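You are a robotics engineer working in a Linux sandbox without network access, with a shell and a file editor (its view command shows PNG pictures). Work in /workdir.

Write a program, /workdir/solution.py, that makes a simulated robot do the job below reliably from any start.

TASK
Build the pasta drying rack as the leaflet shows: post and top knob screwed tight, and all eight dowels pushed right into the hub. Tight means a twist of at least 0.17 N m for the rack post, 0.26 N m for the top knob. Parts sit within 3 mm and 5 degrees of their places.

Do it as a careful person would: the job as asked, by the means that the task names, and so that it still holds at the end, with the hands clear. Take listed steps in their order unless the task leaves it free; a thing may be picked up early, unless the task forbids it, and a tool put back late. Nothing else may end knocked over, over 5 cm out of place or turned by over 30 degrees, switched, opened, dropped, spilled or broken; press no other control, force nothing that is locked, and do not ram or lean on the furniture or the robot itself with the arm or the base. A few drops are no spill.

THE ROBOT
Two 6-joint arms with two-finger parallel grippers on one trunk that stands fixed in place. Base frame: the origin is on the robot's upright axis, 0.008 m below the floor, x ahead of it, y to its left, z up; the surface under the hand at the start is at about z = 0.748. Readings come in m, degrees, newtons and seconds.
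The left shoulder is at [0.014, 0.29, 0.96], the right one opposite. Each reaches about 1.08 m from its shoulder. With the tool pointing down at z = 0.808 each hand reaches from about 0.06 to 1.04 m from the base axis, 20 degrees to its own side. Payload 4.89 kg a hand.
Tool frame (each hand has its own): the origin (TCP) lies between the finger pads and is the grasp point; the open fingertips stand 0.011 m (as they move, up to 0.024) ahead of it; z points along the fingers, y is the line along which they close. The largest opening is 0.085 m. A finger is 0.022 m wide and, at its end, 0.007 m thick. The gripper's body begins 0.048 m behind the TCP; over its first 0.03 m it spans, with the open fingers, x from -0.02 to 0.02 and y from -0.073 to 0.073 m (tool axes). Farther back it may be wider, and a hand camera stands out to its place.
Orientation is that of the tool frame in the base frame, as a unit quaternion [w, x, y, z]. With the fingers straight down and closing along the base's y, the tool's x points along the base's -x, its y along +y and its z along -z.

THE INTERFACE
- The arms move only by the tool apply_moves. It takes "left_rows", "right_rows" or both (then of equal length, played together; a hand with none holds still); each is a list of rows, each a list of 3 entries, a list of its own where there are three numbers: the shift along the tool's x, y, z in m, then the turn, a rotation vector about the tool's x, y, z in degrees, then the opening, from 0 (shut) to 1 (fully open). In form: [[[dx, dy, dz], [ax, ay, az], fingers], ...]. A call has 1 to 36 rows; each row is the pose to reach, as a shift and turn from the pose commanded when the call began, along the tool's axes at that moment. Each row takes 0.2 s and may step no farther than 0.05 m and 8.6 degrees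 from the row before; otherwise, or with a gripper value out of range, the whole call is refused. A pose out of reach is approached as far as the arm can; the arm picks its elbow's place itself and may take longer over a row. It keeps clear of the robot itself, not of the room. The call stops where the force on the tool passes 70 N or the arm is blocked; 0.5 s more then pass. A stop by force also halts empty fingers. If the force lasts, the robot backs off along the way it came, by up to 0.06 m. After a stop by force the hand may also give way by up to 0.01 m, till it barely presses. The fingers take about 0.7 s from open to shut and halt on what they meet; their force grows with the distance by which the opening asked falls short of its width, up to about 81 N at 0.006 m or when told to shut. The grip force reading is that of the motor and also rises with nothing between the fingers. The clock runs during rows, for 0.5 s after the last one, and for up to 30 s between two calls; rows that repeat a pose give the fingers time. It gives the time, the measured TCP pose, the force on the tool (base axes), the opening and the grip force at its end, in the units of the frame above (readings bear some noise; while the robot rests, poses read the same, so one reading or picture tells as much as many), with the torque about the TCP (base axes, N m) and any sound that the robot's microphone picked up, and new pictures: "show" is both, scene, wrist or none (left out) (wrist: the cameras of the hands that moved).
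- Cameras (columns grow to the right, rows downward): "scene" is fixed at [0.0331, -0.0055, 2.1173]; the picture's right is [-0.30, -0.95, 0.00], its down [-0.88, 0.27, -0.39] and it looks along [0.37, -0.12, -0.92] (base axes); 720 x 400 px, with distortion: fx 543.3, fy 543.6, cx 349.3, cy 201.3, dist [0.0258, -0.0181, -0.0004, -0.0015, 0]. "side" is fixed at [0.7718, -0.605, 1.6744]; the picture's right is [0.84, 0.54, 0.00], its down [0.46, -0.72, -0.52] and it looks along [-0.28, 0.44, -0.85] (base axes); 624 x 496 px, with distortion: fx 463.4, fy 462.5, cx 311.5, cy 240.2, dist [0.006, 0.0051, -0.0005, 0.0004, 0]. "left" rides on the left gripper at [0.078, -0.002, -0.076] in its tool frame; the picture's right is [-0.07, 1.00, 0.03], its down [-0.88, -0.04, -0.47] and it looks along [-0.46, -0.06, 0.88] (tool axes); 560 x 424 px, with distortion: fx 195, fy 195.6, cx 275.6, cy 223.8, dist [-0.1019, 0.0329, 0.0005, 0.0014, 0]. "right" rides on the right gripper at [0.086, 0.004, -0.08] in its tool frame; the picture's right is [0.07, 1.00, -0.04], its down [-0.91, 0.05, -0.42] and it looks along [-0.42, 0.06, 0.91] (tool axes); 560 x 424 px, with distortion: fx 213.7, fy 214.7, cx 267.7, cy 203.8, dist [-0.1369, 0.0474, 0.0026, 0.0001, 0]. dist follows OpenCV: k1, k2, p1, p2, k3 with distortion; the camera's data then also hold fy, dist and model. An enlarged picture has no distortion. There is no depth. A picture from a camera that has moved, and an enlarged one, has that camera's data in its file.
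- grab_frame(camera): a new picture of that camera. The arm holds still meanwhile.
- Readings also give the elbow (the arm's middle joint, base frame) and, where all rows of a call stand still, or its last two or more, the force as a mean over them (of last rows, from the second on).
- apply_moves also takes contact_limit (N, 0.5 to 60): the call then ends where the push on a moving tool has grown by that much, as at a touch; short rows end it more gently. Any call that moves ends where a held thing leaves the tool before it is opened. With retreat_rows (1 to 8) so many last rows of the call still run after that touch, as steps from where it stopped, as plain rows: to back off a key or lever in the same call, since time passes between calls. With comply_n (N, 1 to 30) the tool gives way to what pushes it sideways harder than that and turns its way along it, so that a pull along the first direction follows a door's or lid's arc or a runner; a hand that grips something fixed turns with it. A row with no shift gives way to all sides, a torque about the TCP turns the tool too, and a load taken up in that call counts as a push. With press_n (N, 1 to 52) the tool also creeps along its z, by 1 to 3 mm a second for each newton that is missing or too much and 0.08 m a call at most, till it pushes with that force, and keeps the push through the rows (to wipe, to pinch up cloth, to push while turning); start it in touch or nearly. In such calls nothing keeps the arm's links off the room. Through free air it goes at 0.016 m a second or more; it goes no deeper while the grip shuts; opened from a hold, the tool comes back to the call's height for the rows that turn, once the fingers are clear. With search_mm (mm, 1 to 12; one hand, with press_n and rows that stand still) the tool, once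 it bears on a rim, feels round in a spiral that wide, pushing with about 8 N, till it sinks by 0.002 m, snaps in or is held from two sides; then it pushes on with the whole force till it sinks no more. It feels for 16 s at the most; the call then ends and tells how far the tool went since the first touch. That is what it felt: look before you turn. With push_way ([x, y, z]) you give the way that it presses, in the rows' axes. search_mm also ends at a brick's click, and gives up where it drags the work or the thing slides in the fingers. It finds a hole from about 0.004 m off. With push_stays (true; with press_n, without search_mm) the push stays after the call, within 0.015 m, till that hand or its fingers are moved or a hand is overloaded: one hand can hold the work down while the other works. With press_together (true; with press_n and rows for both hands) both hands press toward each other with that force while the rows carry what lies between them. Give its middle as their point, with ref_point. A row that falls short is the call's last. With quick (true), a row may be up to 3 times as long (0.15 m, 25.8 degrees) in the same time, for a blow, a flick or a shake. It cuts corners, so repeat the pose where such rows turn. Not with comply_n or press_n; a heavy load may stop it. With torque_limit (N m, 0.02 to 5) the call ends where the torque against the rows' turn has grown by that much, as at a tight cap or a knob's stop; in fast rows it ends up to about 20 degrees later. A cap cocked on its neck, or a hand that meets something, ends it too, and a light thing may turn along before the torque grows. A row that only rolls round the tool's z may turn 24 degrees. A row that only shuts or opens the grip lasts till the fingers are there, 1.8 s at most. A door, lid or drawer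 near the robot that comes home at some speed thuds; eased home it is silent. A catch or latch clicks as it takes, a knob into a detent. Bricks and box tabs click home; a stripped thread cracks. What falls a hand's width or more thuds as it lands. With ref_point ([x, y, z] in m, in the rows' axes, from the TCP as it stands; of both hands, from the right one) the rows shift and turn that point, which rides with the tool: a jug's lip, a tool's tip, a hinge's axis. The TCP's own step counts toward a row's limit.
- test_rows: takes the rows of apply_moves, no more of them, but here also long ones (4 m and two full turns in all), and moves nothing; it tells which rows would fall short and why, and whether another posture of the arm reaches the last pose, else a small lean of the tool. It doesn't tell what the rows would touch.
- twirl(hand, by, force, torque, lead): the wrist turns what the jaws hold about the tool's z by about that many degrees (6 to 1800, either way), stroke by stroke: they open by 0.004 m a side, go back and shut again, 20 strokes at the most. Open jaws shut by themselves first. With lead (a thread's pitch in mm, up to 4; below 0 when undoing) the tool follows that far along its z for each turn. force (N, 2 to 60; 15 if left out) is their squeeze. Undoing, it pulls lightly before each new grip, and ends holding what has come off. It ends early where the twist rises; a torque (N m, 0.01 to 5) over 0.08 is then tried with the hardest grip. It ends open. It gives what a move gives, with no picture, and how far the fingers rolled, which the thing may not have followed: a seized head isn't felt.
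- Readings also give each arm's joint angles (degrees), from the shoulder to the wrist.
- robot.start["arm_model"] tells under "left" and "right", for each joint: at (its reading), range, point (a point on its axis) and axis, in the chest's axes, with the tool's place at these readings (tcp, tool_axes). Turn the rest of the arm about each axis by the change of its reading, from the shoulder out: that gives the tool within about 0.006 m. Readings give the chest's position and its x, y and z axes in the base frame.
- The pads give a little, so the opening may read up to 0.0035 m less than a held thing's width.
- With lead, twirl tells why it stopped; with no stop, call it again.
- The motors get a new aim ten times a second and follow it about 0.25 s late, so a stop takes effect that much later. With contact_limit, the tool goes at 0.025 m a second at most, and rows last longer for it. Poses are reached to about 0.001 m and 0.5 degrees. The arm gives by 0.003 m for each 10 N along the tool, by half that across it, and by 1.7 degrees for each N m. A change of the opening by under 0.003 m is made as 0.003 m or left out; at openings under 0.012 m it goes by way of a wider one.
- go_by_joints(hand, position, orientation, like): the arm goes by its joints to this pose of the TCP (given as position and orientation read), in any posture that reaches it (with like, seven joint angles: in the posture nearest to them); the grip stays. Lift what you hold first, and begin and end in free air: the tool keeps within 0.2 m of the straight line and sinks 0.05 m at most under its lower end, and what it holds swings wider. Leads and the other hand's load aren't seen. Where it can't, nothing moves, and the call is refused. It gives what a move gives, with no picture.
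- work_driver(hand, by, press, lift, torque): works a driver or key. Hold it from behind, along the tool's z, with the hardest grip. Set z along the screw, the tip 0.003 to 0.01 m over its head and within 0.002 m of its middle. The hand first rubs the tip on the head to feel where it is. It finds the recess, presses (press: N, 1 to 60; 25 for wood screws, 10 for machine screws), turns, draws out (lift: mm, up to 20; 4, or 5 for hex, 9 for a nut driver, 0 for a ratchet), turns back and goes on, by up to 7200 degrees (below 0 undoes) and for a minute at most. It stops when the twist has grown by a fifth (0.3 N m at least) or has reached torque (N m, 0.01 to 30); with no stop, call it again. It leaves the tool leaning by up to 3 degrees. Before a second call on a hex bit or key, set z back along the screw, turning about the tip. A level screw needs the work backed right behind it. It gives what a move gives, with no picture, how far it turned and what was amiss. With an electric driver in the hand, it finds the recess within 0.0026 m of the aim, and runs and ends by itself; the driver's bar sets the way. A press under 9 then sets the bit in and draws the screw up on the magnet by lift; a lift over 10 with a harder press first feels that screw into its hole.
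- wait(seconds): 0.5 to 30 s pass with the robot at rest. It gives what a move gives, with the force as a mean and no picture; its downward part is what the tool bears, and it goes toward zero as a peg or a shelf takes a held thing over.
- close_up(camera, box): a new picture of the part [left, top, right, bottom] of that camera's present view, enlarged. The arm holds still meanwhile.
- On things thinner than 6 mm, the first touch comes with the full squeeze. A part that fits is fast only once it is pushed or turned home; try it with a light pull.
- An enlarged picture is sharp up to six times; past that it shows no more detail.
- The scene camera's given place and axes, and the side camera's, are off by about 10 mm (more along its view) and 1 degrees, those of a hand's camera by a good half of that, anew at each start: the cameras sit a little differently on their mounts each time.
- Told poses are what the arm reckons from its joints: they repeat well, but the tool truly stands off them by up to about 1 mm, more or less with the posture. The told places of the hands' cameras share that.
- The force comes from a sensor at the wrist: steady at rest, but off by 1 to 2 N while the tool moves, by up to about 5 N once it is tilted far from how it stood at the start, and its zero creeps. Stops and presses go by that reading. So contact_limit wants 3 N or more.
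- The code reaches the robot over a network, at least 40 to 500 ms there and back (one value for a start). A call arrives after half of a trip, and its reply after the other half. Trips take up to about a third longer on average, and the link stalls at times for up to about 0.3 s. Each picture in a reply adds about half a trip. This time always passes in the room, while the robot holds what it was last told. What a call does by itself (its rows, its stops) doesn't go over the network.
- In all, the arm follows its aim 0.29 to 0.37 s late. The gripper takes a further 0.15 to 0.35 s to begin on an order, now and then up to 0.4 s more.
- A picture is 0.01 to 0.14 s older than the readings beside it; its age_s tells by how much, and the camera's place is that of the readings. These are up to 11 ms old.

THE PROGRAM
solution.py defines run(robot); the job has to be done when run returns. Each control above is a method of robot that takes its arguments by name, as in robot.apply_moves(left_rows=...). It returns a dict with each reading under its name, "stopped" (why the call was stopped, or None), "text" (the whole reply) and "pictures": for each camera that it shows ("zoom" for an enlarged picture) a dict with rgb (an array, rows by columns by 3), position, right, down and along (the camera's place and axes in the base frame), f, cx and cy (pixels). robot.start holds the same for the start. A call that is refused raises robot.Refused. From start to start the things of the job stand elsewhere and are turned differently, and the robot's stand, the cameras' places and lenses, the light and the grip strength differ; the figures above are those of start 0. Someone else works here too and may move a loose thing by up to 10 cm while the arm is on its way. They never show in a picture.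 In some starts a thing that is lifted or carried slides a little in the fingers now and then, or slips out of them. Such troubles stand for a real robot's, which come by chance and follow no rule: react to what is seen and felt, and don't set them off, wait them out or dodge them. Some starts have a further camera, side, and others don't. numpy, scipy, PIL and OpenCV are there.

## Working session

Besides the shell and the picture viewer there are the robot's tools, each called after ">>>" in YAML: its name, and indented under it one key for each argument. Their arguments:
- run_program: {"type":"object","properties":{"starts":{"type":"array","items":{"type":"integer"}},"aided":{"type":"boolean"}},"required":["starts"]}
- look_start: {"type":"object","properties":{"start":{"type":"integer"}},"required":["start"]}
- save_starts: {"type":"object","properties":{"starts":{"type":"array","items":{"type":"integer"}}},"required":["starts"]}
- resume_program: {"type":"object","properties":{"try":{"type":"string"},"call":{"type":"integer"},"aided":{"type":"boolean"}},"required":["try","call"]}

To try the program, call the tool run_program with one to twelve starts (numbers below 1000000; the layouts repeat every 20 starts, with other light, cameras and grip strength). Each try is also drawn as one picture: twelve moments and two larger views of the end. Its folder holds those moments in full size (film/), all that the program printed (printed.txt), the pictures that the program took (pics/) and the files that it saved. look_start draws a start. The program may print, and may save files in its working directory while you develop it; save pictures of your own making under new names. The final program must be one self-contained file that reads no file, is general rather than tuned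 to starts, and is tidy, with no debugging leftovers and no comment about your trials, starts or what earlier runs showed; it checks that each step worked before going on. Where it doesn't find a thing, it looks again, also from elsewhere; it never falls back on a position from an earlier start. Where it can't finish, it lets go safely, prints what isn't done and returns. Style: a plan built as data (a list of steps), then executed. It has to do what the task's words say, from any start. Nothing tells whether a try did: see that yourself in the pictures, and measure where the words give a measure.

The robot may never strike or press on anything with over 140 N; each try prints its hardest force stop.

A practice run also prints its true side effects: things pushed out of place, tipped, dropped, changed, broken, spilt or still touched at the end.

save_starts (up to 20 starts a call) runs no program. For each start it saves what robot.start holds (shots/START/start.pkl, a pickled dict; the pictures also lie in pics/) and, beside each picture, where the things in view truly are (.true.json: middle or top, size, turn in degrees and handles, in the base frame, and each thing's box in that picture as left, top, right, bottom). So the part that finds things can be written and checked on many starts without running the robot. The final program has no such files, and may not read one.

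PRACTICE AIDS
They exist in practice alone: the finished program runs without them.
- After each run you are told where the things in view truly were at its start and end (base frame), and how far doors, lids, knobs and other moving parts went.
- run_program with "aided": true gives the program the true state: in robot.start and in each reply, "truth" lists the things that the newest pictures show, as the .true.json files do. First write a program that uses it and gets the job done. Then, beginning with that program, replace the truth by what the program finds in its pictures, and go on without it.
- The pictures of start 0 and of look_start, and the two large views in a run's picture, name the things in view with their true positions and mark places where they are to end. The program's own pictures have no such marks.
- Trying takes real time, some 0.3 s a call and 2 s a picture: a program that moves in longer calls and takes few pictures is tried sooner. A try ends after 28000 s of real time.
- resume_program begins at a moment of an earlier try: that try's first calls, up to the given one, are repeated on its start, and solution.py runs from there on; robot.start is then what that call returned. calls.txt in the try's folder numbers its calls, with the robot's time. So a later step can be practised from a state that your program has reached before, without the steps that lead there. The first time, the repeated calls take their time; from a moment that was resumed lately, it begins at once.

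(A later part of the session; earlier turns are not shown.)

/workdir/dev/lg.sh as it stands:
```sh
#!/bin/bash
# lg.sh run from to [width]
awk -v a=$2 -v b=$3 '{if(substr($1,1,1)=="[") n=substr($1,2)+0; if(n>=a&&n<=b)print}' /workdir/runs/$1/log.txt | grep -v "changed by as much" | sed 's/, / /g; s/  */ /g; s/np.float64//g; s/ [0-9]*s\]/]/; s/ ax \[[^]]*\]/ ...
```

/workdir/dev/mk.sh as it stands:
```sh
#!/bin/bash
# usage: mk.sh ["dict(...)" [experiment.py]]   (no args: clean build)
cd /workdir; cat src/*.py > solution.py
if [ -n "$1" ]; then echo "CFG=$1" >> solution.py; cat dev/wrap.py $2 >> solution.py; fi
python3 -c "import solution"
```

>>> run_program:
  starts: [111,103,115,117,118,119,101,105]
  aided: true

```text
start 111: the program ran to its end; ended at 1091 s after 659 calls; force stops 0; side effects: none; picture: runs/039_start111/film.png
truly, at the start (base frame, m): marble foot middle [0.601, 0.043, 0.754], turned -13.0 degrees; rack hub middle [0.605, 0.243, 0.758], turned -129.0 degrees; drying dowel middle [0.441, 0.465, 0.762], turned -114.0 degrees; drying dowel middle [0.427, 0.426, 0.762], turned -114.0 degrees; drying dowel middle [0.412, 0.387, 0.762], turned -114.0 degrees; drying dowel middle [0.39, 0.352, 0.762], turned -114.0 degrees; drying dowel middle [0.628, -0.14, 0.762], turned -88.0 degrees; drying dowel middle [0.633, -0.18, 0.762], turned -88.0 degrees; drying dowel middle [0.628, -0.223, 0.762], turned -88.0 degrees; drying dowel middle [0.632, -0.263, 0.762], turned -88.0 degrees; rack post middle [0.333, 0.032, 0.771], turned 26.0 degrees; top knob middle [0.647, -0.083, 0.755], turned 15.0 degrees; leaflet middle [0.815, 0.289, 0.881], turned -83.0 degrees; dowel cradle middle [0.63, -0.202, 0.75], turned -88.0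 degrees; dowel cradle middle [0.418, 0.407, 0.75], turned -114.0 degrees; chilli oil bottle middle [0.85, -0.037, 0.84], turned -147.0 degrees
truly, at the end (base frame, m): marble foot middle [0.6, 0.045, 0.754], turned -30.0 degrees; rack hub middle [0.6, 0.045, 0.992], turned -100.0 degrees; drying dowel middle [0.547, 0.121, 0.985], turned 35.0 degrees; drying dowel middle [0.525, -0.009, 0.984], turned 125.0 degrees; drying dowel middle [0.654, -0.031, 0.984], turned -145.0 degrees; drying dowel middle [0.676, 0.099, 0.984], turned -55.0 degrees; drying dowel middle [0.585, -0.046, 0.983], turned -9.0 degrees; drying dowel middle [0.692, 0.029, 0.983], turned 80.0 degrees; drying dowel middle [0.616, 0.136, 0.983], turned 170.0 degrees; drying dowel middle [0.509, 0.061, 0.983], turned -100.0 degrees; rack post middle [0.6, 0.045, 0.89], turned -16.0 degrees; top knob middle [0.6, 0.045, 1.028], turned -85.0 degrees
The rack is built.

start 103: the program ran to its end; ended at 1014 s after 621 calls; force stops 0; side effects: none; picture: runs/039_start103/film.png
truly, at the start (base frame, m): marble foot middle [0.682, 0.086, 0.755], turned 96.0 degrees; rack hub middle [0.654, 0.261, 0.759], turned -96.0 degrees; drying dowel middle [0.606, 0.478, 0.763], turned -97.0 degrees; drying dowel middle [0.603, 0.435, 0.763], turned -97.0 degrees; drying dowel middle [0.601, 0.393, 0.763], turned -97.0 degrees; drying dowel middle [0.589, 0.351, 0.763], turned -97.0 degrees; drying dowel middle [0.524, -0.193, 0.763], turned -65.0 degrees; drying dowel middle [0.544, -0.229, 0.763], turned -65.0 degrees; drying dowel middle [0.557, -0.272, 0.763], turned -65.0 degrees; drying dowel middle [0.577, -0.308, 0.763], turned -65.0 degrees; rack post middle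 [0.496, 0.044, 0.771], turned -146.0 degrees; top knob middle [0.659, -0.141, 0.756], turned -59.0 degrees; dowel cradle middle [0.551, -0.251, 0.75], turned -65.0 degrees; chilli oil bottle middle [0.475, -0.469, 0.839], turned 80.0 degrees; dowel cradle middle [0.601, 0.414, 0.75], turned -97.0 degrees; post cradle middle [0.482, 0.064, 0.754], turned 34.0 degrees
truly, at the end (base frame, m): marble foot middle [0.683, 0.088, 0.755], turned 93.0 degrees; rack hub middle [0.684, 0.088, 0.999], turned -132.0 degrees; drying dowel middle [0.779, 0.092, 0.991], turned 92.0 degrees; drying dowel middle [0.688, -0.007, 0.992], turned 3.0 degrees; drying dowel middle [0.588, 0.085, 0.992], turned -88.0 degrees; drying dowel middle [0.68, 0.184, 0.991], turned -178.0 degrees; drying dowel middle [0.754, 0.024, 0.991], turned 48.0 degrees; drying dowel middle [0.613, 0.152, 0.991], turned -132.0 degrees; drying dowel middle [0.747, 0.159, 0.991], turned 138.0 degrees; drying dowel middle [0.62, 0.017, 0.992], turned 139.0 degrees; rack post middle [0.683, 0.088, 0.894], turned -13.0 degrees; top knob middle [0.683, 0.088, 1.036], turned 36.0 degrees; chilli oil bottle middle [0.475, -0.469, 0.839], turned 80.0 degrees
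The rack is built.

start 115: the program ran to its end; ended at 1415 s after 764 calls; force stops 0; side effects: none; picture: runs/039_start115/film.png
truly, at the start (base frame, m): marble foot middle [0.647, 0.055, 0.763], turned -82.0 degrees; rack hub middle [0.627, 0.242, 0.767], turned 172.0 degrees; drying dowel middle [0.545, 0.448, 0.771], turned -83.0 degrees; drying dowel middle [0.554, 0.404, 0.771], turned -83.0 degrees; drying dowel middle [0.563, 0.36, 0.771], turned -83.0 degrees; drying dowel middle [0.562, 0.315, 0.771], turned -83.0 degrees; drying dowel middle [0.722, -0.168, 0.771], turned -110.0 degrees; drying dowel middle [0.71, -0.211, 0.771], turned -110.0 degrees; drying dowel middle [0.689, -0.252, 0.771], turned -110.0 degrees; drying dowel middle [0.676, -0.295, 0.771], turned -110.0 degrees; rack post middle [0.475, 0.097, 0.781], turned 5.0 degrees; top knob middle [0.688, -0.091, 0.764], turned -67.0 degrees; dowel cradle middle [0.557, 0.382, 0.758], turned -83.0 degrees; leaflet middle [0.88, 0.243, 0.881], turned -77.0 degrees; dowel cradle middle [0.699, -0.231, 0.758], turned -110.0 degrees; post cradle middle [0.474, 0.123, 0.762], turned 4.0 degrees
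truly, at the end (base frame, m): marble foot middle [0.65, 0.056, 0.763], turned -97.0 degrees; rack hub middle [0.65, 0.056, 1.019], turned 126.0 degrees; drying dowel middle [0.591, 0.136, 1.011], turned -144.0 degrees; drying dowel middle [0.731, 0.115, 1.01], turned 126.0 degrees; drying dowel middle [0.709, -0.024, 1.012], turned 37.0 degrees; drying dowel middle [0.57, -0.004, 1.012], turned -53.0 degrees; drying dowel middle [0.635, -0.043, 1.009], turned 172.0 degrees; drying dowel middle [0.551, 0.071, 1.009], turned 81.0 degrees; drying dowel middle [0.665, 0.155, 1.01], turned -9.0 degrees; drying dowel middle [0.749, 0.041, 1.01], turned -99.0 degrees; rack post middle [0.65, 0.056, 0.91], turned 7.0 degrees; top knob middle [0.65, 0.056, 1.058], turned -174.0 degrees
Trying to slide the hub onto the post: the hub slipped out of the left hand
Trying to slide the hub onto the post: the hub is not where it was seen
Trying to slide the hub onto the post: the hub is not where it was seen
The rack is built.

start 117: the program ran to its end; ended at 2054 s after 1135 calls; force stops 0; side effects: none; picture: runs/039_start117/film.png
truly, at the start (base frame, m): marble foot middle [0.708, -0.067, 0.759], turned -173.0 degrees; rack hub middle [0.626, 0.17, 0.763], turned -18.0 degrees; drying dowel middle [0.62, 0.374, 0.767], turned -88.0 degrees; drying dowel middle [0.624, 0.334, 0.767], turned -88.0 degrees; drying dowel middle [0.628, 0.293, 0.767], turned -88.0 degrees; drying dowel middle [0.624, 0.252, 0.767], turned -88.0 degrees; drying dowel middle [0.412, -0.288, 0.767], turned -64.0 degrees; drying dowel middle [0.432, -0.322, 0.767], turned -64.0 degrees; drying dowel middle [0.445, -0.363, 0.767], turned -64.0 degrees; drying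 dowel middle [0.465, -0.397, 0.767], turned -64.0 degrees; rack post middle [0.5, -0.086, 0.775], turned 179.0 degrees; top knob middle [0.763, -0.241, 0.76], turned -178.0 degrees; balsamic bottle middle [0.633, -0.29, 0.82], turned -88.0 degrees; dowel cradle middle [0.439, -0.343, 0.755], turned -64.0 degrees; post cradle middle [0.5, -0.063, 0.758], turned -1.0 degrees; dowel cradle middle [0.625, 0.313, 0.755], turned -88.0 degrees
truly, at the end (base frame, m): marble foot middle [0.72, -0.078, 0.759], turned 171.0 degrees; rack hub middle [0.72, -0.078, 0.991], turned 128.0 degrees; drying dowel middle [0.63, -0.07, 0.983], turned -95.0 degrees; drying dowel middle [0.728, 0.012, 0.983], turned 175.0 degrees; drying dowel middle [0.81, -0.086, 0.982], turned 85.0 degrees; drying dowel middle [0.712, -0.169, 0.982], turned -5.0 degrees; drying dowel middle [0.648, -0.133, 0.984], turned 126.0 degrees; drying dowel middle [0.663, -0.008, 0.984], turned -141.0 degrees; drying dowel middle [0.79, -0.021, 0.984], turned 129.0 degrees; drying dowel middle [0.778, -0.148, 0.984], turned 40.0 degrees; rack post middle [0.72, -0.078, 0.892], turned -121.0 degrees; top knob middle [0.72, -0.078, 1.026], turned -59.0 degrees
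Trying to push dowel 4 into the hub: the dowel does not go home
Trying to push dowel 4 into the hub: the dowel does not go home
Trying to push dowel 4 into the hub: the dowel does not go home
Trying to push dowel 4 into the hub: the dowel does not go home
Trying to push dowel 5 into the hub: the dowel is not where it was seen
Trying to start the top knob on its thread: the fingers did not close on the knob
The rack is built.

start 118: the program ran to its end; ended at 1163 s after 651 calls; force stops 0; side effects: none; picture: runs/039_start118/film.png
truly, at the start (base frame, m): marble foot middle [0.581, 0.202, 0.751], turned -92.0 degrees; rack hub middle [0.487, 0.336, 0.755], turned 13.0 degrees; drying dowel middle [0.424, 0.548, 0.759], turned -50.0 degrees; drying dowel middle [0.456, 0.515, 0.759], turned -50.0 degrees; drying dowel middle [0.488, 0.482, 0.759], turned -50.0 degrees; drying dowel middle [0.512, 0.443, 0.759], turned -50.0 degrees; drying dowel middle [0.734, -0.028, 0.759], turned -102.0 degrees; drying dowel middle [0.728, -0.072, 0.759], turned -102.0 degrees; drying dowel middle [0.712, -0.116, 0.759], turned -102.0 degrees; drying dowel middle [0.705, -0.16, 0.759], turned -102.0 degrees; rack post middle [0.406, 0.206, 0.769], turned -170.0 degrees; top knob middle [0.762, 0.087, 0.752], turned -145.0 degrees; dowel cradle middle [0.72, -0.094, 0.746], turned -102.0 degrees; leaflet middle [0.847, 0.406, 0.861], turned -73.0 degrees; dowel cradle middle [0.471, 0.497, 0.746], turned -50.0 degrees; tumbler middle [0.873, -0.279, 0.78], turned -47.0 degrees
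truly, at the end (base frame, m): marble foot middle [0.582, 0.202, 0.751], turned -93.0 degrees; rack hub middle [0.583, 0.203, 1.011], turned -32.0 degrees; drying dowel middle [0.484, 0.179, 1.001], turned 103.0 degrees; drying dowel middle [0.559, 0.301, 1.001], turned -166.0 degrees; drying dowel middle [0.606, 0.103, 1.003], turned -166.0 degrees; drying dowel middle [0.681, 0.226, 1.001], turned -76.0 degrees; drying dowel middle [0.497, 0.256, 1.004], turned 58.0 degrees; drying dowel middle [0.668, 0.148, 1.003], turned -123.0 degrees; drying dowel middle [0.637, 0.288, 1.004], turned 148.0 degrees; drying dowel middle [0.529, 0.116, 1.005], turned -32.0 degrees; rack post middle [0.582, 0.202, 0.9], turned -81.0 degrees; top knob middle [0.582, 0.202, 1.05], turned -49.0 degrees
The rack is built.

start 119: the program ran to its end; ended at 1257 s after 703 calls; force stops 0; side effects: none; picture: runs/039_start119/film.png
truly, at the start (base frame, m): marble foot middle [0.649, 0.013, 0.761], turned 178.0 degrees; rack hub middle [0.66, 0.216, 0.766], turned 61.0 degrees; drying dowel middle [0.521, 0.439, 0.77], turned -82.0 degrees; drying dowel middle [0.531, 0.395, 0.77], turned -82.0 degrees; drying dowel middle [0.54, 0.35, 0.77], turned -82.0 degrees; drying dowel middle [0.541, 0.304, 0.77], turned -82.0 degrees; drying dowel middle [0.6, -0.242, 0.77], turned -75.0 degrees; drying dowel middle [0.615, -0.284, 0.77], turned -75.0 degrees; drying dowel middle [0.621, -0.33, 0.77], turned -75.0 degrees; drying dowel middle [0.636, -0.372, 0.77], turned -75.0 degrees; rack post middle [0.427, 0.046, 0.779], turned 14.0 degrees; top knob middle [0.673, -0.144, 0.762], turned -83.0 degrees; leaflet middle [0.907, 0.265, 0.873], turned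 -94.0 degrees; dowel cradle middle [0.534, 0.372, 0.757], turned -82.0 degrees; dowel cradle middle [0.618, -0.307, 0.757], turned -75.0 degrees; post cradle middle [0.422, 0.072, 0.76], turned 14.0 degrees
truly, at the end (base frame, m): marble foot middle [0.649, 0.012, 0.761], turned 175.0 degrees; rack hub middle [0.649, 0.012, 1.021], turned -92.0 degrees; drying dowel middle [0.58, 0.086, 1.013], turned -137.0 degrees; drying dowel middle [0.723, 0.082, 1.014], turned 133.0 degrees; drying dowel middle [0.575, -0.056, 1.011], turned -47.0 degrees; drying dowel middle [0.718, -0.062, 1.011], turned 43.0 degrees; drying dowel middle [0.548, 0.015, 1.01], turned -92.0 degrees; drying dowel middle [0.652, 0.113, 1.01], turned 178.0 degrees; drying dowel middle [0.646, -0.089, 1.01], turned 178.0 degrees; drying dowel middle [0.75, 0.009, 1.011], turned -92.0 degrees; rack post middle [0.649, 0.012, 0.91], turned 91.0 degrees; top knob middle [0.649, 0.012, 1.06], turned -19.0 degrees
The rack is built.

start 101: the program ran to its end; ended at 1231 s after 603 calls; force stops 0; side effects: none; picture: runs/039_start101/film.png
truly, at the start (base frame, m): marble foot middle [0.706, -0.052, 0.75], turned -69.0 degrees; rack hub middle [0.644, 0.095, 0.754], turned -97.0 degrees; drying dowel middle [0.653, 0.303, 0.758], turned -127.0 degrees; drying dowel middle [0.63, 0.267, 0.758], turned -127.0 degrees; drying dowel middle [0.607, 0.231, 0.758], turned -127.0 degrees; drying dowel middle [0.577, 0.201, 0.758], turned -127.0 degrees; drying dowel middle [0.641, -0.341, 0.758], turned -55.0 degrees; drying dowel middle [0.668, -0.374, 0.758], turned -55.0 degrees; drying dowel middle [0.688, -0.413, 0.758], turned -55.0 degrees; drying dowel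 middle [0.714, -0.446, 0.758], turned -55.0 degrees; rack post middle [0.482, -0.075, 0.767], turned 171.0 degrees; top knob middle [0.565, -0.215, 0.751], turned -65.0 degrees; dowel cradle middle [0.678, -0.394, 0.745], turned -55.0 degrees; dowel cradle middle [0.617, 0.25, 0.745], turned -127.0 degrees; spray bottle middle [0.868, -0.303, 0.869], turned 26.0 degrees; post cradle middle [0.485, -0.051, 0.749], turned -9.0 degrees
truly, at the end (base frame, m): marble foot middle [0.707, -0.054, 0.75], turned -110.0 degrees; rack hub middle [0.707, -0.054, 0.993], turned 15.0 degrees; drying dowel middle [0.625, -0.006, 0.986], turned -120.0 degrees; drying dowel middle [0.754, 0.028, 0.985], turned -30.0 degrees; drying dowel middle [0.789, -0.102, 0.984], turned -120.0 degrees; drying dowel middle [0.659, -0.136, 0.983], turned -30.0 degrees; drying dowel middle [0.683, 0.038, 0.984], turned -165.0 degrees; drying dowel middle [0.731, -0.145, 0.984], turned 15.0 degrees; drying dowel middle [0.799, -0.03, 0.984], turned 105.0 degrees; drying dowel middle [0.615, -0.078, 0.987], turned -75.0 degrees; rack post middle [0.707, -0.054, 0.889], turned 71.0 degrees; top knob middle [0.707, -0.054, 1.03], turned -92.0 degrees
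The rack is built.

start 105: the program ran to its end; ended at 1295 s after 645 calls; force stops 0; side effects: none; picture: runs/039_start105/film.png
truly, at the start (base frame, m): marble foot middle [0.704, 0.015, 0.76], turned -96.0 degrees; rack hub middle [0.544, 0.2, 0.764], turned -121.0 degrees; drying dowel middle [0.651, 0.435, 0.768], turned -98.0 degrees; drying dowel middle [0.648, 0.39, 0.768], turned -98.0 degrees; drying dowel middle [0.644, 0.346, 0.768], turned -98.0 degrees; drying dowel middle [0.632, 0.303, 0.768], turned -98.0 degrees; drying dowel middle [0.601, -0.201, 0.768], turned -88.0 degrees; drying dowel middle [0.605, -0.244, 0.768], turned -88.0 degrees; drying dowel middle [0.601, -0.289, 0.768], turned -88.0 degrees; drying dowel middle [0.605, -0.332, 0.768], turned -88.0 degrees; rack post middle [0.525, 0.005, 0.777], turned 171.0 degrees; top knob middle [0.585, -0.1, 0.761], turned -106.0 degrees; chilli oil bottle middle [0.776, -0.229, 0.844], turned -134.0 degrees; post cradle middle [0.527, 0.03, 0.759], turned -8.0 degrees; dowel cradle middle [0.603, -0.266, 0.755], turned -88.0 degrees; dowel cradle middle [0.644, 0.368, 0.755], turned -98.0 degrees
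truly, at the end (base frame, m): marble foot middle [0.71, 0.015, 0.76], turned -134.0 degrees; rack hub middle [0.71, 0.015, 1.013], turned 108.0 degrees; drying dowel middle [0.679, 0.109, 1.005], turned 19.0 degrees; drying dowel middle [0.616, -0.016, 1.004], turned 109.0 degrees; drying dowel middle [0.741, -0.078, 1.004], turned -161.0 degrees; drying dowel middle [0.804, 0.046, 1.004], turned -72.0 degrees; drying dowel middle [0.622, 0.06, 1.003], turned -117.0 degrees; drying dowel middle [0.755, 0.103, 1.003], turned 153.0 degrees; drying dowel middle [0.798, -0.029, 1.003], turned 63.0 degrees; drying dowel middle [0.666, -0.073, 1.003], turned -27.0 degrees; rack post middle [0.71, 0.015, 0.904], turned -95.0 degrees; top knob middle [0.71, 0.015, 1.051], turned 94.0 degrees
The rack is built.
```

```bash
cd /workdir && python3 dev/sum.py 039 1 | cut -c1-260
```

```text
101 s0.98 turned 1360,1800 T 0.42,0.40,0.54 fr 3/13 nothome 228:5.6/23.9 n9 maxcost 0.9 routes  sup 
    out [0.2, -0.4, 0.2, 0.1, 0.2, 0.1, -0.8, 0.1] dz [-1.1, -0.1, -1.1, 0.9, 1.9, -2.1, -1.1, -1.1]
103 s0.99 turned 1480,2090 T 0.51,0.68 fr 19/36 nothome  n8 maxcost 0.9 routes  sup 
    out [0.1, -0.4, -0.6, -0.4, -0.5, 0.6, 0.1, 0.6] dz [1.0, 1.0, -0.0, -0.0, -0.0, -0.0, -0.0, 1.0]
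105 s1.02 turned 1520,2330 T 0.39,0.38,0.65 fr 10/15 nothome  n8 maxcost 1.0 routes  sup 
    out [0.2, 0.1, 0.2, -0.4, -0.7, -0.4, 0.2, 0.1] dz [0.2, -1.8, -0.8, -1.8, -0.8, -1.8, -0.8, -1.8]
111 s0.96 turned 1480,1910 T 0.41,0.41,0.68 fr 22/38 nothome  n8 maxcost 0.8 routes  sup 
    out [-0.5, 0.5, 0.7, 0.5, -0.3, -0.1, -0.3, -0.3] dz [-1.3, -0.3, -1.3, -0.3, -1.3, 0.7, -1.3, -0.3]
115 s1.04 turned 1750,2290 T 0.48,0.48 fr 16/34 nothome 337:29.9/25.2 n9 maxcost 0.9 routes 230:2.05 sup 
    out [-0.6, 0.1, -0.0, 0.1, -0.6, 0.1, 0.2, 0.1] dz [0.3, -1.7, 1.3, -1.7, 1.3, -0.7, -0.7, -0.7]
     [160 311s]   note ['heard: thud', 'stopped in row 6 (left hand): the held thing left the tool; the commanded pose is now the measured one']
117 s0.94 turned 1520,2290 T 0.39,0.36,0.38,0.34,0.39 fr 0/55 nothome 201:27.8/23.0 267:28.3/22.7 332:28.8/22.7 398:28.1/22.8 425:10.7/21.0 481:10.9/20.2 528:12.2/20.5 580:12.9/20.7 709:28.1/22.7 778:31.5/23.1 841:27.7/22.5 908:29.7/22.9 n20 maxcost 1.3 routes
    out [-0.4, -0.3, -0.1, 0.7, 0.2, -0.3, -0.4, -0.3] dz [0.6, -0.4, 0.6, -1.4, 0.6, -1.4, 0.6, -0.4]
     [424 771s]   note ['stopped in row 3 (right hand): the held thing left the tool; the commanded pose is now the measured one']
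     [480 875s]   note ['stopped in row 3 (right hand): the held thing left the tool; the commanded pose is now the measured one']
     [527 961s]   note ['stopped in row 3 (right hand): the held thing left the tool; the commanded pose is now the measured one']
     [579 1058s]   note ['stopped in row 3 (right hand): the held thing left the tool; the commanded pose is now the measured one']
118 s1.05 turned 1210,2150 T 0.72,0.69 fr 34/42 nothome  n8 maxcost 0.9 routes 15:2.06 17:2.13 sup 
    out [-0.1, -0.7, -0.7, -0.5, -0.4, 0.5, 1.0, 1.2] dz [0.4, -1.6, 1.4, -1.6, 1.4, -1.6, 2.4, 0.4]
     [132 321s]   note ['the left tool went since the first touch: [-0.0006, -0.0007, -0.0001]']
119 s1.05 turned 1380,2150 T 0.57,0.67 fr 25/42 nothome 444:30.4/25.0 524:31.8/24.9 n10 maxcost 0.9 routes  sup 
    out [-0.2, -0.1, -0.2, 0.6, -0.2, -0.1, -0.2, -0.7] dz [-2.6, -1.6, -1.6, 1.4, -2.6, 0.4, -2.6, -1.6]
```

```bash
cd /workdir && dev/lg.sh 039_start117 170 640 210 | grep -v "^\S* \S* \(rack\|locate\|grasp\|spots\|fetched\)" | head -120
```

```text
[170] rack left hub at [710 -66 991] sup 0.95 err [1.8 -0.1 -0.1] tilt 0 yaw -15.0
[171] rack right hub at [708 -67 991] sup 0.87 err [0.3 -1.1 0.3] tilt 0 yaw -14.7
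[171] team way -57 offset [1.47 0.976 -0.478]
[174] rack right hub at [708 -67 991] sup 0.89 err [0.2 -0.7 0.1] tilt 0 yaw -11.5
[177] locate dowel at [624 253 765] sup 0.98 err [0.4 0.5 -2.1] tilt 90 1
[177] grasp cost 0.31 left z [0.55 0.02 -0.83]
[183] fetched left w 0.0113 in_hand [-79.76 -0. 69.413] [0.839 0. -0.544]
[185] rack right hub at [708 -67 991] sup 0.90 err [0. -0.6 0.1] tilt 0 yaw -11.5
[188] load dowel at [637 44 983] sup 0.87 err [0.4 -0.5 -0.5] tilt 89 in_hand [-79.289 -0.097 69.57 ] [0.839 0.003 -0.544]
[201] pushed 27.8 of 23.0 sliding 21 home False
[203] load dowel at [654 19 984] sup 0.97 err [1.2 -1. -0.2] tilt 90 in_hand [-66.615 0.451 61.482] [0.839 0.002 -0.545]
[206] rack right hub at [708 -67 992] sup 0.88 err [0.1 -0.6 -0.5] tilt 1 yaw -13.1
[229] pushed 21.2 of 20.9 sliding 29 home True
[231] == STEP 6 push dowel 2 into the hub real 427
[232] TRUE foot [709 -68 759] y177 t0 post [709 -68 892] y-115 t0 hub [709 -68 992] y-15 t2 knob [811 -380 760] y149 t0
[232] DOWELS [(3 0.1 -1.4)]
[239] rack right hub at [708 -68 991] sup 0.87 err [-0.3 -0.2 -0.6] tilt 0 yaw -102.9
[242] locate dowel at [628 294 765] sup 0.97 err [0.5 0.5 -2.4] tilt 90 1
[242] grasp cost 0.39 left z [0.55 0.02 -0.83]
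[248] fetched left w 0.0113 in_hand [-78.782 0. 69.296] [0.838 -0. -0.546]
[250] rack right hub at [707 -68 992] sup 0.89 err [-0.8 -0.8 -0.3] tilt 1 yaw -102.9
[253] load dowel at [640 44 983] sup 0.90 err [0.2 -0.3 -0. ] tilt 90 in_hand [-78.282 0.173 69.51 ] [0.837 0.004 -0.547]
[267] pushed 28.3 of 22.7 sliding 20 home False
[269] load dowel at [657 16 983] sup 0.99 err [3.2 -3.7 -0.6] tilt 90 in_hand [-67.771 0.603 62.347] [0.841 -0.002 -0.54 ]
[272] rack right hub at [708 -68 992] sup 0.88 err [-0.2 -0.3 -0.2] tilt 2 yaw -104.5
[292] pushed 21.8 of 20.9 sliding 29 home True
[294] == STEP 7 push dowel 3 into the hub real 561
[295] TRUE foot [709 -69 759] y176 t0 post [708 -69 892] y-117 t0 hub [708 -69 992] y-106 t2 knob [811 -380 760] y149 t0
[295] DOWELS [(3 0.4 0.6) (5 0.4 -0.4)]
[302] rack right hub at [707 -69 992] sup 0.87 err [-0.3 -0.8 -0. ] tilt 1 yaw 165.0
[304] rack right hub at [707 -69 992] sup 0.87 err [0.3 -0.3 -0.3] tilt 1 yaw 168.2
[307] locate dowel at [624 335 765] sup 1.00 err [0.2 0.2 -2. ] tilt 90 1
[307] grasp cost 0.31 left z [0.55 0.02 -0.83]
[313] fetched left w 0.0113 in_hand [-79.433 -0. 68.627] [0.84 0. -0.542]
[315] rack right hub at [707 -69 992] sup 0.87 err [-0.2 -0.9 -0.1] tilt 1 yaw 168.2
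[318] load dowel at [638 41 984] sup 0.92 err [0.1 -0.2 -0.6] tilt 90 in_hand [-79.513 0.859 68.78 ] [0.841 -0.001 -0.541]
[332] pushed 28.8 of 22.7 sliding 21 home False
[334] load dowel at [655 15 985] sup 0.98 err [3. -3. 0.] tilt 92 in_hand [-67.344 0.649 62.163] [0.837 -0. -0.547]
[337] rack right hub at [707 -69 992] sup 0.90 err [-0.5 -1. -0.2] tilt 1 yaw 165.2
[358] pushed 21.6 of 21.0 sliding 37 home True
[360] == STEP 8 push dowel 4 into the hub real 699
[361] TRUE foot [709 -70 760] y175 t0 post [708 -69 892] y-117 t1 hub [707 -68 992] y164 t1 knob [811 -380 760] y149 t0
[361] DOWELS [(3 1.3 2.6) (5 -0.1 1.6) (7 -1.0 0.6)]
[368] rack right hub at [706 -69 992] sup 0.83 err [0.1 -0.4 0.2] tilt 1 yaw 74.9
[370] rack right hub at [706 -68 992] sup 0.85 err [-0.3 -0.4 0.2] tilt 1 yaw 77.9
[373] locate dowel at [620 376 765] sup 0.97 err [0. 0.2 -2. ] tilt 90 1
[373] grasp cost 0.28 left z [0.55 0.02 -0.84]
[379] fetched left w 0.0113 in_hand [-79.063 0. 68.608] [0.841 0. -0.541]
[381] rack right hub at [706 -68 992] sup 0.87 err [0.3 -0.3 -0.1] tilt 1 yaw 77.9
[384] load dowel at [638 42 983] sup 0.92 err [0. 0.1 -0.5] tilt 90 in_hand [-78.76 0.222 68.688] [0.841 0.002 -0.541]
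[398] pushed 28.1 of 22.8 sliding 21 home False
[400] load dowel at [654 16 984] sup 0.96 err [2. -3.4 0.1] tilt 90 in_hand [-67.027 0.592 61.699] [0.84 -0.001 -0.543]
[403] rack right hub at [707 -69 992] sup 0.89 err [-0.4 -1. 0. ] tilt 2 yaw 76.3
[424] note ['stopped in row 3 (right hand): the held thing left the tool; the commanded pose is now the measured one']
[425] pushed 10.7 of 21.0 sliding 2 home False
[427] PRINT Trying to push dowel 4 into the hub: the dowel does not go home
[441] spots {'hub': [] 'post': [] 'dowel': [(412 -290) (466 -398) (432 -324) (446 -364) (678 324)] 'knob': [(812 -378)]}
[441] == STEP 8 push dowel 4 into the hub real 852
[442] TRUE foot [708 -71 759] y175 t0 post [708 -71 892] y-118 t0 hub [708 -70 991] y70 t0 knob [811 -380 760] y149 t0
[442] DOWELS [(1 10.2 0.6) (3 0.1 0.6) (5 0.6 1.6) (7 -0.3 2.6)]
[444] rack right hub at [708 -71 991] sup 0.93 err [0.1 -1.2 0.2] tilt 0 yaw 70.2
[445] stance right tilt 28 -150 110
[448] rack left hub at [709 -71 991] sup 0.95 err [1.3 0.1 -0.3] tilt 0 yaw 69.8
[449] rack right hub at [708 -71 991] sup 0.87 err [0.1 -0.2 0.1] tilt 0 yaw 70.1
[449] team way -57 offset [1.125 0.331 -0.469]
[456] rack right hub at [708 -72 991] sup 0.85 err [-0.1 -0.7 0.2] tilt 0 yaw 77.7
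[457] rack right hub at [708 -72 991] sup 0.87 err [-0.1 -0.7 0.2] tilt 0 yaw 77.6
[480] note ['stopped in row 3 (right hand): the held thing left the tool; the commanded pose is now the measured one']
[481] pushed 10.9 of 20.2 sliding 0 home False
[483] PRINT Trying to push dowel 4 into the hub: the dowel does not go home
[497] spots {'hub': [] 'post': [] 'dowel': [(460 -398) (410 -290) (442 -366) (430 -326) (672 320)] 'knob': [(810 -380)]}
[497] == STEP 8 push dowel 4 into the hub real 961
[498] TRUE foot [710 -73 759] y173 t0 post [710 -73 892] y-120 t0 hub [710 -73 991] y75 t0 knob [811 -380 760] y149 t0
[498] DOWELS [(1 9.8 1.6) (3 0.1 0.6) (5 0.1 1.6) (7 0.1 2.6)]
[500] rack right hub at [710 -74 991] sup 0.91 err [-0.1 -0.8 0.2] tilt 0 yaw 75.8
[501] stance right tilt 28 -150 110
[504] rack left hub at [711 -74 991] sup 0.95 err [1. -0.5 -0.2] tilt 0 yaw 75.4
[505] rack right hub at [710 -74 991] sup 0.83 err [-0.1 -0.9 0.4] tilt 0 yaw 75.8
[505] team way -57 offset [1.11 0.385 -0.533]
[506] rack right hub at [710 -74 991] sup 0.84 err [-0.1 -0.9 0.4] tilt 0 yaw 75.8
[527] note ['stopped in row 3 (right hand): the held thing left the tool; the commanded pose is now the measured one']
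[528] pushed 12.2 of 20.5 sliding 0 home False
[530] PRINT Trying to push dowel 4 into the hub: the dowel does not go home
[544] spots {'hub': [] 'post': [] 'dowel': [(412 -290) (430 -326) (444 -366) (462 -400) (672 320)] 'knob': [(814 -380)]}
[544] == STEP 8 push dowel 4 into the hub real 1052
[545] TRUE foot [711 -75 759] y172 t0 post [711 -75 892] y-121 t0 hub [711 -75 991] y73 t0 knob [811 -380 760] y149 t0
[545] DOWELS [(1 9.5 1.6) (3 -0.2 -0.4) (5 -0.2 0.6) (7 0.3 2.6)]
[547] rack right hub at [711 -75 991] sup 0.92 err [-0. -0.2 0.4] tilt 0 yaw 73.2
[549] stance right tilt 28 -150 110
[552] rack left hub at [712 -75 991] sup 0.97 err [1.1 0.5 -0.1] tilt 0 yaw 72.9
[553] rack right hub at [711 -75 991] sup 0.88 err [-0.3 0. 0.5] tilt 0 yaw 73.1
[553] team way -57 offset [1.373 0.495 -0.592]
[556] rack right hub at [711 -75 991] sup 0.84 err [0.1 -0.8 0.1] tilt 0 yaw 77.4
[557] rack right hub at [711 -75 991] sup 0.86 err [0.1 -0.8 0.1] tilt 0 yaw 77.4
[579] note ['stopped in row 3 (right hand): the held thing left the tool; the commanded pose is now the measured one']
[580] pushed 12.9 of 20.7 sliding 3 home False
[582] PRINT Trying to push dowel 4 into the hub: the dowel does not go home
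[596] spots {'hub': [] 'post': [] 'dowel': [(412 -290) (430 -326) (462 -400) (444 -366) (672 314)] 'knob': [(812 -380)]}
[596] == STEP 8 push dowel 4 into the hub real 1172
[597] TRUE foot [713 -76 759] y174 t0 post [713 -76 892] y-119 t0 hub [713 -76 991] y76 t0 knob [811 -380 760] y149 t0
[597] DOWELS [(1 8.4 1.6) (3 -0.2 -0.4) (5 -0.2 0.6) (7 0.3 1.6)]
[599] rack right hub at [713 -76 991] sup 0.92 err [0.2 -0.1 0.4] tilt 0 yaw 76.8
[601] stance right tilt 28 -150 120
[604] rack left hub at [714 -76 991] sup 0.96 err [0.9 -0. -0.2] tilt 0 yaw 76.5
[605] rack right hub at [713 -77 991] sup 0.85 err [-0. -0.5 0.5] tilt 0 yaw 76.9
[605] team way -57 offset [0.96 0.521 -0.69 ]
[606] rack right hub at [713 -77 991] sup 0.85 err [-0. -0.5 0.4] tilt 0 yaw 76.8
[634] pushed 22.0 of 21.1 sliding 55 home True
[636] == STEP 9 push dowel 5 into the hub real 1264
[637] TRUE foot [714 -77 759] y174 t0 post [714 -77 892] y-118 t0 hub [713 -77 992] y78 t1 knob [811 -380 760] y149 t0
[637] DOWELS [(1 0.0 -0.4) (3 0.0 -2.4) (5 0.0 1.6) (7 0.6 1.6)]
```

```bash
cd /workdir && ls runs/039_start117 && sed -n '404,428p' runs/039_start117/calls.txt | cut -c1-300; cat dev/from.sh; ls runs/039_start117/state
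```

```text
calls.txt
cases
film
film.png
fits
log.txt
pics
printed.txt
room.png
solution.py
state
404 737.3 s close_up
405 740.1 s apply_moves
406 742.4 s apply_moves
407 744.0 s apply_moves
408 745.5 s apply_moves
409 747.1 s apply_moves
410 748.6 s apply_moves
411 750.2 s apply_moves
412 751.7 s apply_moves
413 753.3 s apply_moves
414 754.9 s apply_moves
415 756.4 s apply_moves
416 758.0 s apply_moves
417 759.5 s apply_moves
418 761.1 s apply_moves
419 762.6 s apply_moves
420 764.2 s apply_moves
421 765.7 s apply_moves
422 767.3 s apply_moves
423 768.8 s apply_moves
424 770.6 s apply_moves
425 772.4 s apply_moves
426 773.7 s apply_moves
427 775.3 s apply_moves
428 777.0 s apply_moves
#!/bin/bash
# usage: from.sh RUN STEP "extra cfg" [experiment]
cd /workdir; f=$(ls runs/$1/state | grep "^$(printf %02d $2)_" | sort -t_ -k2 -n | head -1)
dev/mk.sh "dict($3,state='/workdir/runs/$1/state/$f')" $4; echo $f
01_35.pkl
02_51.pkl
03_73.pkl
04_145.pkl
05_163.pkl
06_232.pkl
07_295.pkl
08_361.pkl
08_442.pkl
08_498.pkl
08_545.pkl
08_597.pkl
09_637.pkl
09_665.pkl
10_737.pkl
11_804.pkl
12_868.pkl
13_938.pkl
14_941.pkl
14_966.pkl
15_993.pkl
16_1134.pkl
```

```bash
cd /workdir && dev/lg.sh 039_start117 636 1200 200 | grep -v "^\S* \(rack\|load\)" | head -130
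```

```text
[636] == STEP 9 push dowel 5 into the hub real 1264
[637] TRUE foot [714 -77 759] y174 t0 post [714 -77 892] y-118 t0 hub [713 -77 992] y78 t1 knob [811 -380 760] y149 t0
[637] DOWELS [(1 0.0 -0.4) (3 0.0 -2.4) (5 0.0 1.6) (7 0.6 1.6)]
[650] PRINT Trying to push dowel 5 into the hub: the dowel is not where it was seen
[664] spots {'hub': [] 'post': [] 'dowel': [(412 -290) (466 -398) (432 -324) (444 -366)] 'knob': [(812 -378)]}
[664] == STEP 9 push dowel 5 into the hub real 1327
[665] TRUE foot [714 -77 759] y174 t0 post [714 -77 892] y-118 t0 hub [713 -76 991] y33 t0 knob [811 -380 760] y149 t0
[665] DOWELS [(1 -0.1 1.6) (3 -0.2 -0.4) (5 0.7 0.6) (7 0.9 1.6)]
[670] stance left tilt 28 -70 120
[674] team way 38 offset [-1.171 0.867 0.333]
[683] locate dowel at [464 -397 767] sup 0.99 err [-0.6 -0.4 -0.5] tilt 90 2
[683] grasp cost 0.46 right z [0.37 0.19 -0.91]
[689] fetched right w 0.0113 in_hand [-85.451 0. 56.377] [0.907 -0. -0.421]
[709] pushed 28.1 of 22.7 sliding 21 home False
[734] pushed 21.2 of 20.8 sliding 26 home True
[736] == STEP 10 push dowel 6 into the hub real 1499
[737] TRUE foot [716 -75 759] y176 t0 post [715 -75 892] y-116 t0 hub [715 -75 992] y35 t2 knob [811 -380 760] y149 t0
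[737] DOWELS [(1 -0.7 2.6) (3 -0.7 -4.4) (4 0.1 -0.4) (5 0.3 -2.4) (7 0.3 2.6)]
[750] locate dowel at [445 -363 767] sup 0.98 err [-0.3 -0.7 -0.5] tilt 90 2
[750] grasp cost 0.99 right z [0.29 0.35 -0.89]
[758] fetched right w 0.0113 in_hand [-84.551 0. 58.864] [0.905 -0. -0.426]
[778] pushed 31.5 of 23.1 sliding 21 home False
[801] pushed 20.5 of 20.2 sliding 22 home True
[803] == STEP 11 push dowel 7 into the hub real 1664
[804] TRUE foot [717 -76 759] y174 t0 post [717 -77 892] y-118 t0 hub [716 -77 992] y-55 t1 knob [811 -380 760] y149 t0
[804] DOWELS [(1 0.1 1.6) (3 0.3 -0.4) (4 0.1 1.6) (5 -0.7 -2.4) (6 -0.5 0.6) (7 0.1 -1.4)]
[817] locate dowel at [431 -323 766] sup 1.00 err [-0.5 -0.9 -0.5] tilt 90 2
[817] grasp cost 1.32 right z [0.29 0.35 -0.89]
[823] fetched right w 0.0113 in_hand [-84.059 -0. 59.643] [0.907 0. -0.422]
[841] pushed 27.7 of 22.5 sliding 16 home False
[865] pushed 21.6 of 20.8 sliding 27 home True
[867] == STEP 12 push dowel 8 into the hub real 1821
[868] TRUE foot [718 -77 759] y174 t0 post [717 -78 892] y-118 t0 hub [716 -78 992] y-144 t1 knob [811 -380 760] y149 t0
[868] DOWELS [(0 -0.7 -0.4) (1 -0.1 -1.4) (3 0.0 -0.4) (4 -0.1 3.6) (5 0.1 -0.4) (6 -0.7 1.6) (7 0.0 -1.4)]
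[882] locate dowel at [411 -286 767] sup 1.00 err [-0.2 -1. -0.4] tilt 90 2
[882] grasp cost 0.63 right z [-0.49 -0.24 -0.84]
[888] fetched right w 0.0113 in_hand [-79.939 -0. 68.986] [0.841 0. -0.541]
[908] pushed 29.7 of 22.9 sliding 19 home False
[935] pushed 21.8 of 20.9 sliding 37 home True
[937] == STEP 13 let go of the hub real 2016
[938] TRUE foot [719 -77 760] y174 t1 post [717 -77 893] y-118 t1 hub [716 -78 992] y128 t2 knob [811 -380 760] y149 t0
[938] DOWELS [(0 -0.4 0.6) (1 -0.4 -2.4) (2 -0.1 -0.4) (3 -0.4 -3.4) (4 0.1 2.6) (5 0.7 0.6) (6 0.4 4.6) (7 -0.3 1.6)]
[940] == STEP 14 start the top knob on its thread real 2021
[941] TRUE foot [719 -77 759] y174 t0 post [719 -77 892] y-118 t0 hub [719 -77 991] y132 t0 knob [811 -380 760] y149 t0
[941] DOWELS [(0 0.7 1.6) (1 0.4 -0.4) (2 -0.5 2.6) (3 -0.6 -1.4) (4 -0.1 1.6) (5 0.4 -1.4) (6 0.6 1.6) (7 0.4 -0.4)]
[947] locate knob at [811 -380 760] sup 0.99 err [-0.4 -0.3 -0.2] tilt 0 2
[947] grasp cost 0.25 right z [0. 0. -1.]
[954] PRINT Trying to start the top knob on its thread: the fingers did not close on the knob
[965] spots {'hub': [] 'post': [] 'dowel': [] 'knob': [(738 -334)]}
[965] == STEP 14 start the top knob on its thread real 2052
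[966] TRUE foot [719 -77 759] y174 t0 post [719 -77 892] y-118 t0 hub [719 -77 991] y132 t0 knob [740 -334 760] y150 t0
[966] DOWELS [(0 0.7 1.6) (1 0.4 -0.4) (2 -0.5 2.6) (3 -0.6 -1.4) (4 -0.1 1.6) (5 0.4 -1.4) (6 0.6 1.6) (7 0.4 -0.4)]
[969] route right 3 crowding 2.30 ends [0.005 2.299]
[971] locate knob at [740 -335 759] sup 0.99 err [-0.1 -0.5 -1. ] tilt 0 2
[971] grasp cost 0.47 right z [-0.21 0.27 -0.94]
[971] route right 4 crowding 2.21 ends [2.208 0.005]
[977] fetched right w 0.0339 in_hand [6.93 -0. 33.145] [-0.336 0. -0.942]
[990] holds_fast True
[992] == STEP 15 screw the top knob tight real 2109
[993] TRUE foot [719 -77 759] y174 t0 post [719 -77 892] y-119 t0 hub [719 -78 991] y132 t0 knob [719 -77 1033] y-90 t0
[993] DOWELS [(0 0.7 1.6) (1 0.4 -0.4) (2 -0.5 1.6) (3 -0.6 -0.4) (4 -0.1 0.6) (5 -0.6 -0.4) (6 -0.1 0.6) (7 0.4 -0.4)]
[998] stance right tilt 0 -180 160
[1003] twist 0.03 at -180.0 [0.5 -0.7 0.1]
[1008] twist 0.04 at -180.0 [0.4 0.3 0. ]
[1013] twist 0.03 at -180.0 [0. 0.1 0.4]
[1018] twist 0.02 at -180.0 [0.1 -0.1 0.2]
[1023] twist 0.04 at -10.0 [-0.5 0.3 0.2]
[1024] twist 0.04 at -30.0 [-0.2 0.4 -0.1]
[1025] twist 0.03 at -50.0 [0.1 0.3 -0.1]
[1026] twist 0.03 at -70.0 [0. 0.5 0.4]
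[1027] twist 0.03 at -90.0 [0.4 0.1 0.4]
[1028] twist 0.03 at -110.0 [0.4 0.1 0.2]
[1029] twist 0.03 at -130.0 [-0.1 0. 0.2]
[1030] twist 0.04 at -150.0 [-0.1 0.1 0.4]
[1031] twist 0.04 at -170.0 [0. -0.1 1.2]
[1032] twist 0.03 at -180.0 [0.4 0.2 0.2]
[1037] twist 0.02 at 140.0 [-0.3 -0.2 -0.2]
[1038] twist 0.01 at 120.0 [-0.5 -0.1 -0.1]
[1039] twist 0.01 at 100.0 [-0.7 -0.4 -0.5]
[1040] twist 0.03 at 80.0 [-0.4 -0.1 -0.1]
[1041] twist 0.02 at 60.0 [-1. -0.4 -0.5]
[1042] twist 0.01 at 40.0 [-0.4 0.3 -0.2]
[1043] twist 0.02 at 20.0 [-0.5 0.2 -0.1]
[1044] twist 0.01 at 0.0 [-2.9 -0.6 -0.1]
[1045] twist 0.01 at -20.0 [-0.9 0. -0.2]
[1046] twist 0.02 at -40.0 [-2.6 -0.2 -0.1]
[1047] twist 0.02 at -60.0 [-1. -0.1 -0.6]
[1048] twist 0.03 at -80.0 [-0.6 0.1 -0.4]
[1049] twist 0.03 at -100.0 [-0.4 -0.3 -0. ]
[1050] twist 0.02 at -120.0 [-0.1 1.9 -0.1]
[1051] twist 0.01 at -140.0 [0.1 0.6 2.2]
[1052] twist 0.02 at -160.0 [-0. 0.1 2.2]
[1053] twist 0.01 at -180.0 [-0.6 0.1 2.4]
[1058] twist 0.02 at 140.0 [0.1 0.6 0.6]
[1059] twist 0.02 at 120.0 [0.1 0. 0.8]
[1060] twist 0.07 at 100.0 [-0.2 -0.1 2.8]
[1061] twist 0.17 at 80.0 [0.4 0.3 1.6]
[1062] twist 0.13 at 80.0 [0.4 0.3 0.6]
[1062] screw_down turned 2290
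[1068] twist 0.14 at 15.0 [0.2 -0.5 13.6]
[1069] twist 0.16 at 10.0 [-1. 0. 11.3]
[1070] twist 0.37 at 5.0 [-0.5 2. 10.6]
[1071] twist 0.36 at 0.0 [-0.2 -0.2 9.6]
[1072] twist 0.29 at -5.0 [-0.2 -0.4 8.2]
[1074] tighten 0.3648100792408634
[1079] hold_foot True [0.6 -0.454 -0.658] [-1.4 0.2 19.5]
[1083] twist 0.24 at 15.0 [-1.4 0.3 6.7]
[1084] twist 0.18 at 10.0 [-1.6 -0.1 6. ]
[1085] twist 0.26 at 5.0 [-1. -0.1 5.2]
[1086] twist 0.40 at 0.0 [-1.8 -0.2 3.5]
[1087] twist 0.37 at -5.0 [-1. 0.2 4.3]
[1088] twist 0.25 at -10.0 [-1.4 0.5 4.6]
[1089] twist 0.20 at -15.0 [-0.6 0.3 4.4]
[1090] twist 0.25 at -20.0 [-0.4 1.5 4.5]
[1091] twist 0.43 at -25.0 [-0.8 2.4 2.6]
[1093] tighten 0.3897149431789071
[1101] twist 0.14 at 15.0 [-0.5 1.2 17.4]
[1102] twist 0.16 at 10.0 [-0.4 1.2 13.4]
[1103] twist 0.11 at 5.0 [0. 0.2 11.2]
[1104] twist 0.30 at 0.0 [-0.2 1.5 9.6]
[1105] twist 0.39 at -5.0 [-0.2 1.8 9.4]
[1106] twist 0.26 at -10.0 [-0.7 1.8 6.4]
[1107] twist 0.21 at -15.0 [0. 2.2 7.3]
[1108] twist 0.22 at -20.0 [-0.2 1.6 5.6]
[1109] twist 0.29 at -25.0 [0.5 1.8 5.4]
[1110] twist 0.30 at -30.0 [-0.4 0.2 5.9]
[1112] tighten 0.340741028243594
[1117] hold_foot True [0.602 -0.452 -0.658] [-1.5 0.2 19.9]
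[1121] twist 0.23 at 15.0 [0.9 -0.7 7.9]
[1122] twist 0.43 at 10.0 [1.6 -1.2 6.8]
```

```bash
cd /workdir && dev/from.sh 039_start117 8 "fails=0,stop=9,trace=('push',)"
```

```text
08_361.pkl
```

>>> resume_program:
  try: "039_start117"
  call: 361
  aided: true

```text
start 117: the program ran to its end; ended at 776 s after 67 calls; force stops 0; side effects: rack hub is still touched; picture: runs/040_start117/film.png
truly, at the start (base frame, m): marble foot middle [0.708, -0.067, 0.759], turned -173.0 degrees; rack hub middle [0.626, 0.17, 0.763], turned -18.0 degrees; drying dowel middle [0.62, 0.374, 0.767], turned -88.0 degrees; drying dowel middle [0.624, 0.334, 0.767], turned -88.0 degrees; drying dowel middle [0.628, 0.293, 0.767], turned -88.0 degrees; drying dowel middle [0.624, 0.252, 0.767], turned -88.0 degrees; drying dowel middle [0.412, -0.288, 0.767], turned -64.0 degrees; drying dowel middle [0.432, -0.322, 0.767], turned -64.0 degrees; drying dowel middle [0.445, -0.363, 0.767], turned -64.0 degrees; drying dowel middle [0.465, -0.397, 0.767], turned -64.0 degrees; rack post middle [0.5, -0.086, 0.775], turned 179.0 degrees; top knob middle [0.763, -0.241, 0.76], turned -178.0 degrees; balsamic bottle middle [0.633, -0.29, 0.82], turned -88.0 degrees; dowel cradle middle [0.439, -0.343, 0.755], turned -64.0 degrees; post cradle middle [0.5, -0.063, 0.758], turned -1.0 degrees; dowel cradle middle [0.625, 0.313, 0.755], turned -88.0 degrees
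truly, at the end (base frame, m): marble foot middle [0.707, -0.071, 0.76], turned 174.0 degrees; rack hub middle [0.707, -0.069, 0.992], turned 58.0 degrees; drying dowel middle [0.677, 0.028, 0.983], turned -161.0 degrees; drying dowel middle [0.795, -0.046, 0.987], turned 105.0 degrees; drying dowel middle [0.729, -0.157, 0.986], turned 15.0 degrees; drying dowel middle [0.619, -0.091, 0.984], turned -75.0 degrees; drying dowel middle [0.412, -0.288, 0.767], turned -64.0 degrees; drying dowel middle [0.432, -0.322, 0.767], turned -64.0 degrees; drying dowel middle [0.445, -0.363, 0.767], turned -64.0 degrees; drying dowel middle [0.465, -0.397, 0.767], turned -64.0 degrees; rack post middle [0.707, -0.07, 0.892], turned -118.0 degrees; top knob middle [0.811, -0.38, 0.76], turned 149.0 degrees; balsamic bottle middle [0.633, -0.29, 0.82], turned -88.0 degrees; post cradle middle [0.5, -0.063, 0.758], turned -1.0 degrees; leaflet middle [0.955, 0.089, 0.88], turned -105.0 degrees; dowel cradle middle [0.625, 0.316, 0.755], turned -88.0 degrees
Trying to push dowel 4 into the hub: the dowel does not go home
```

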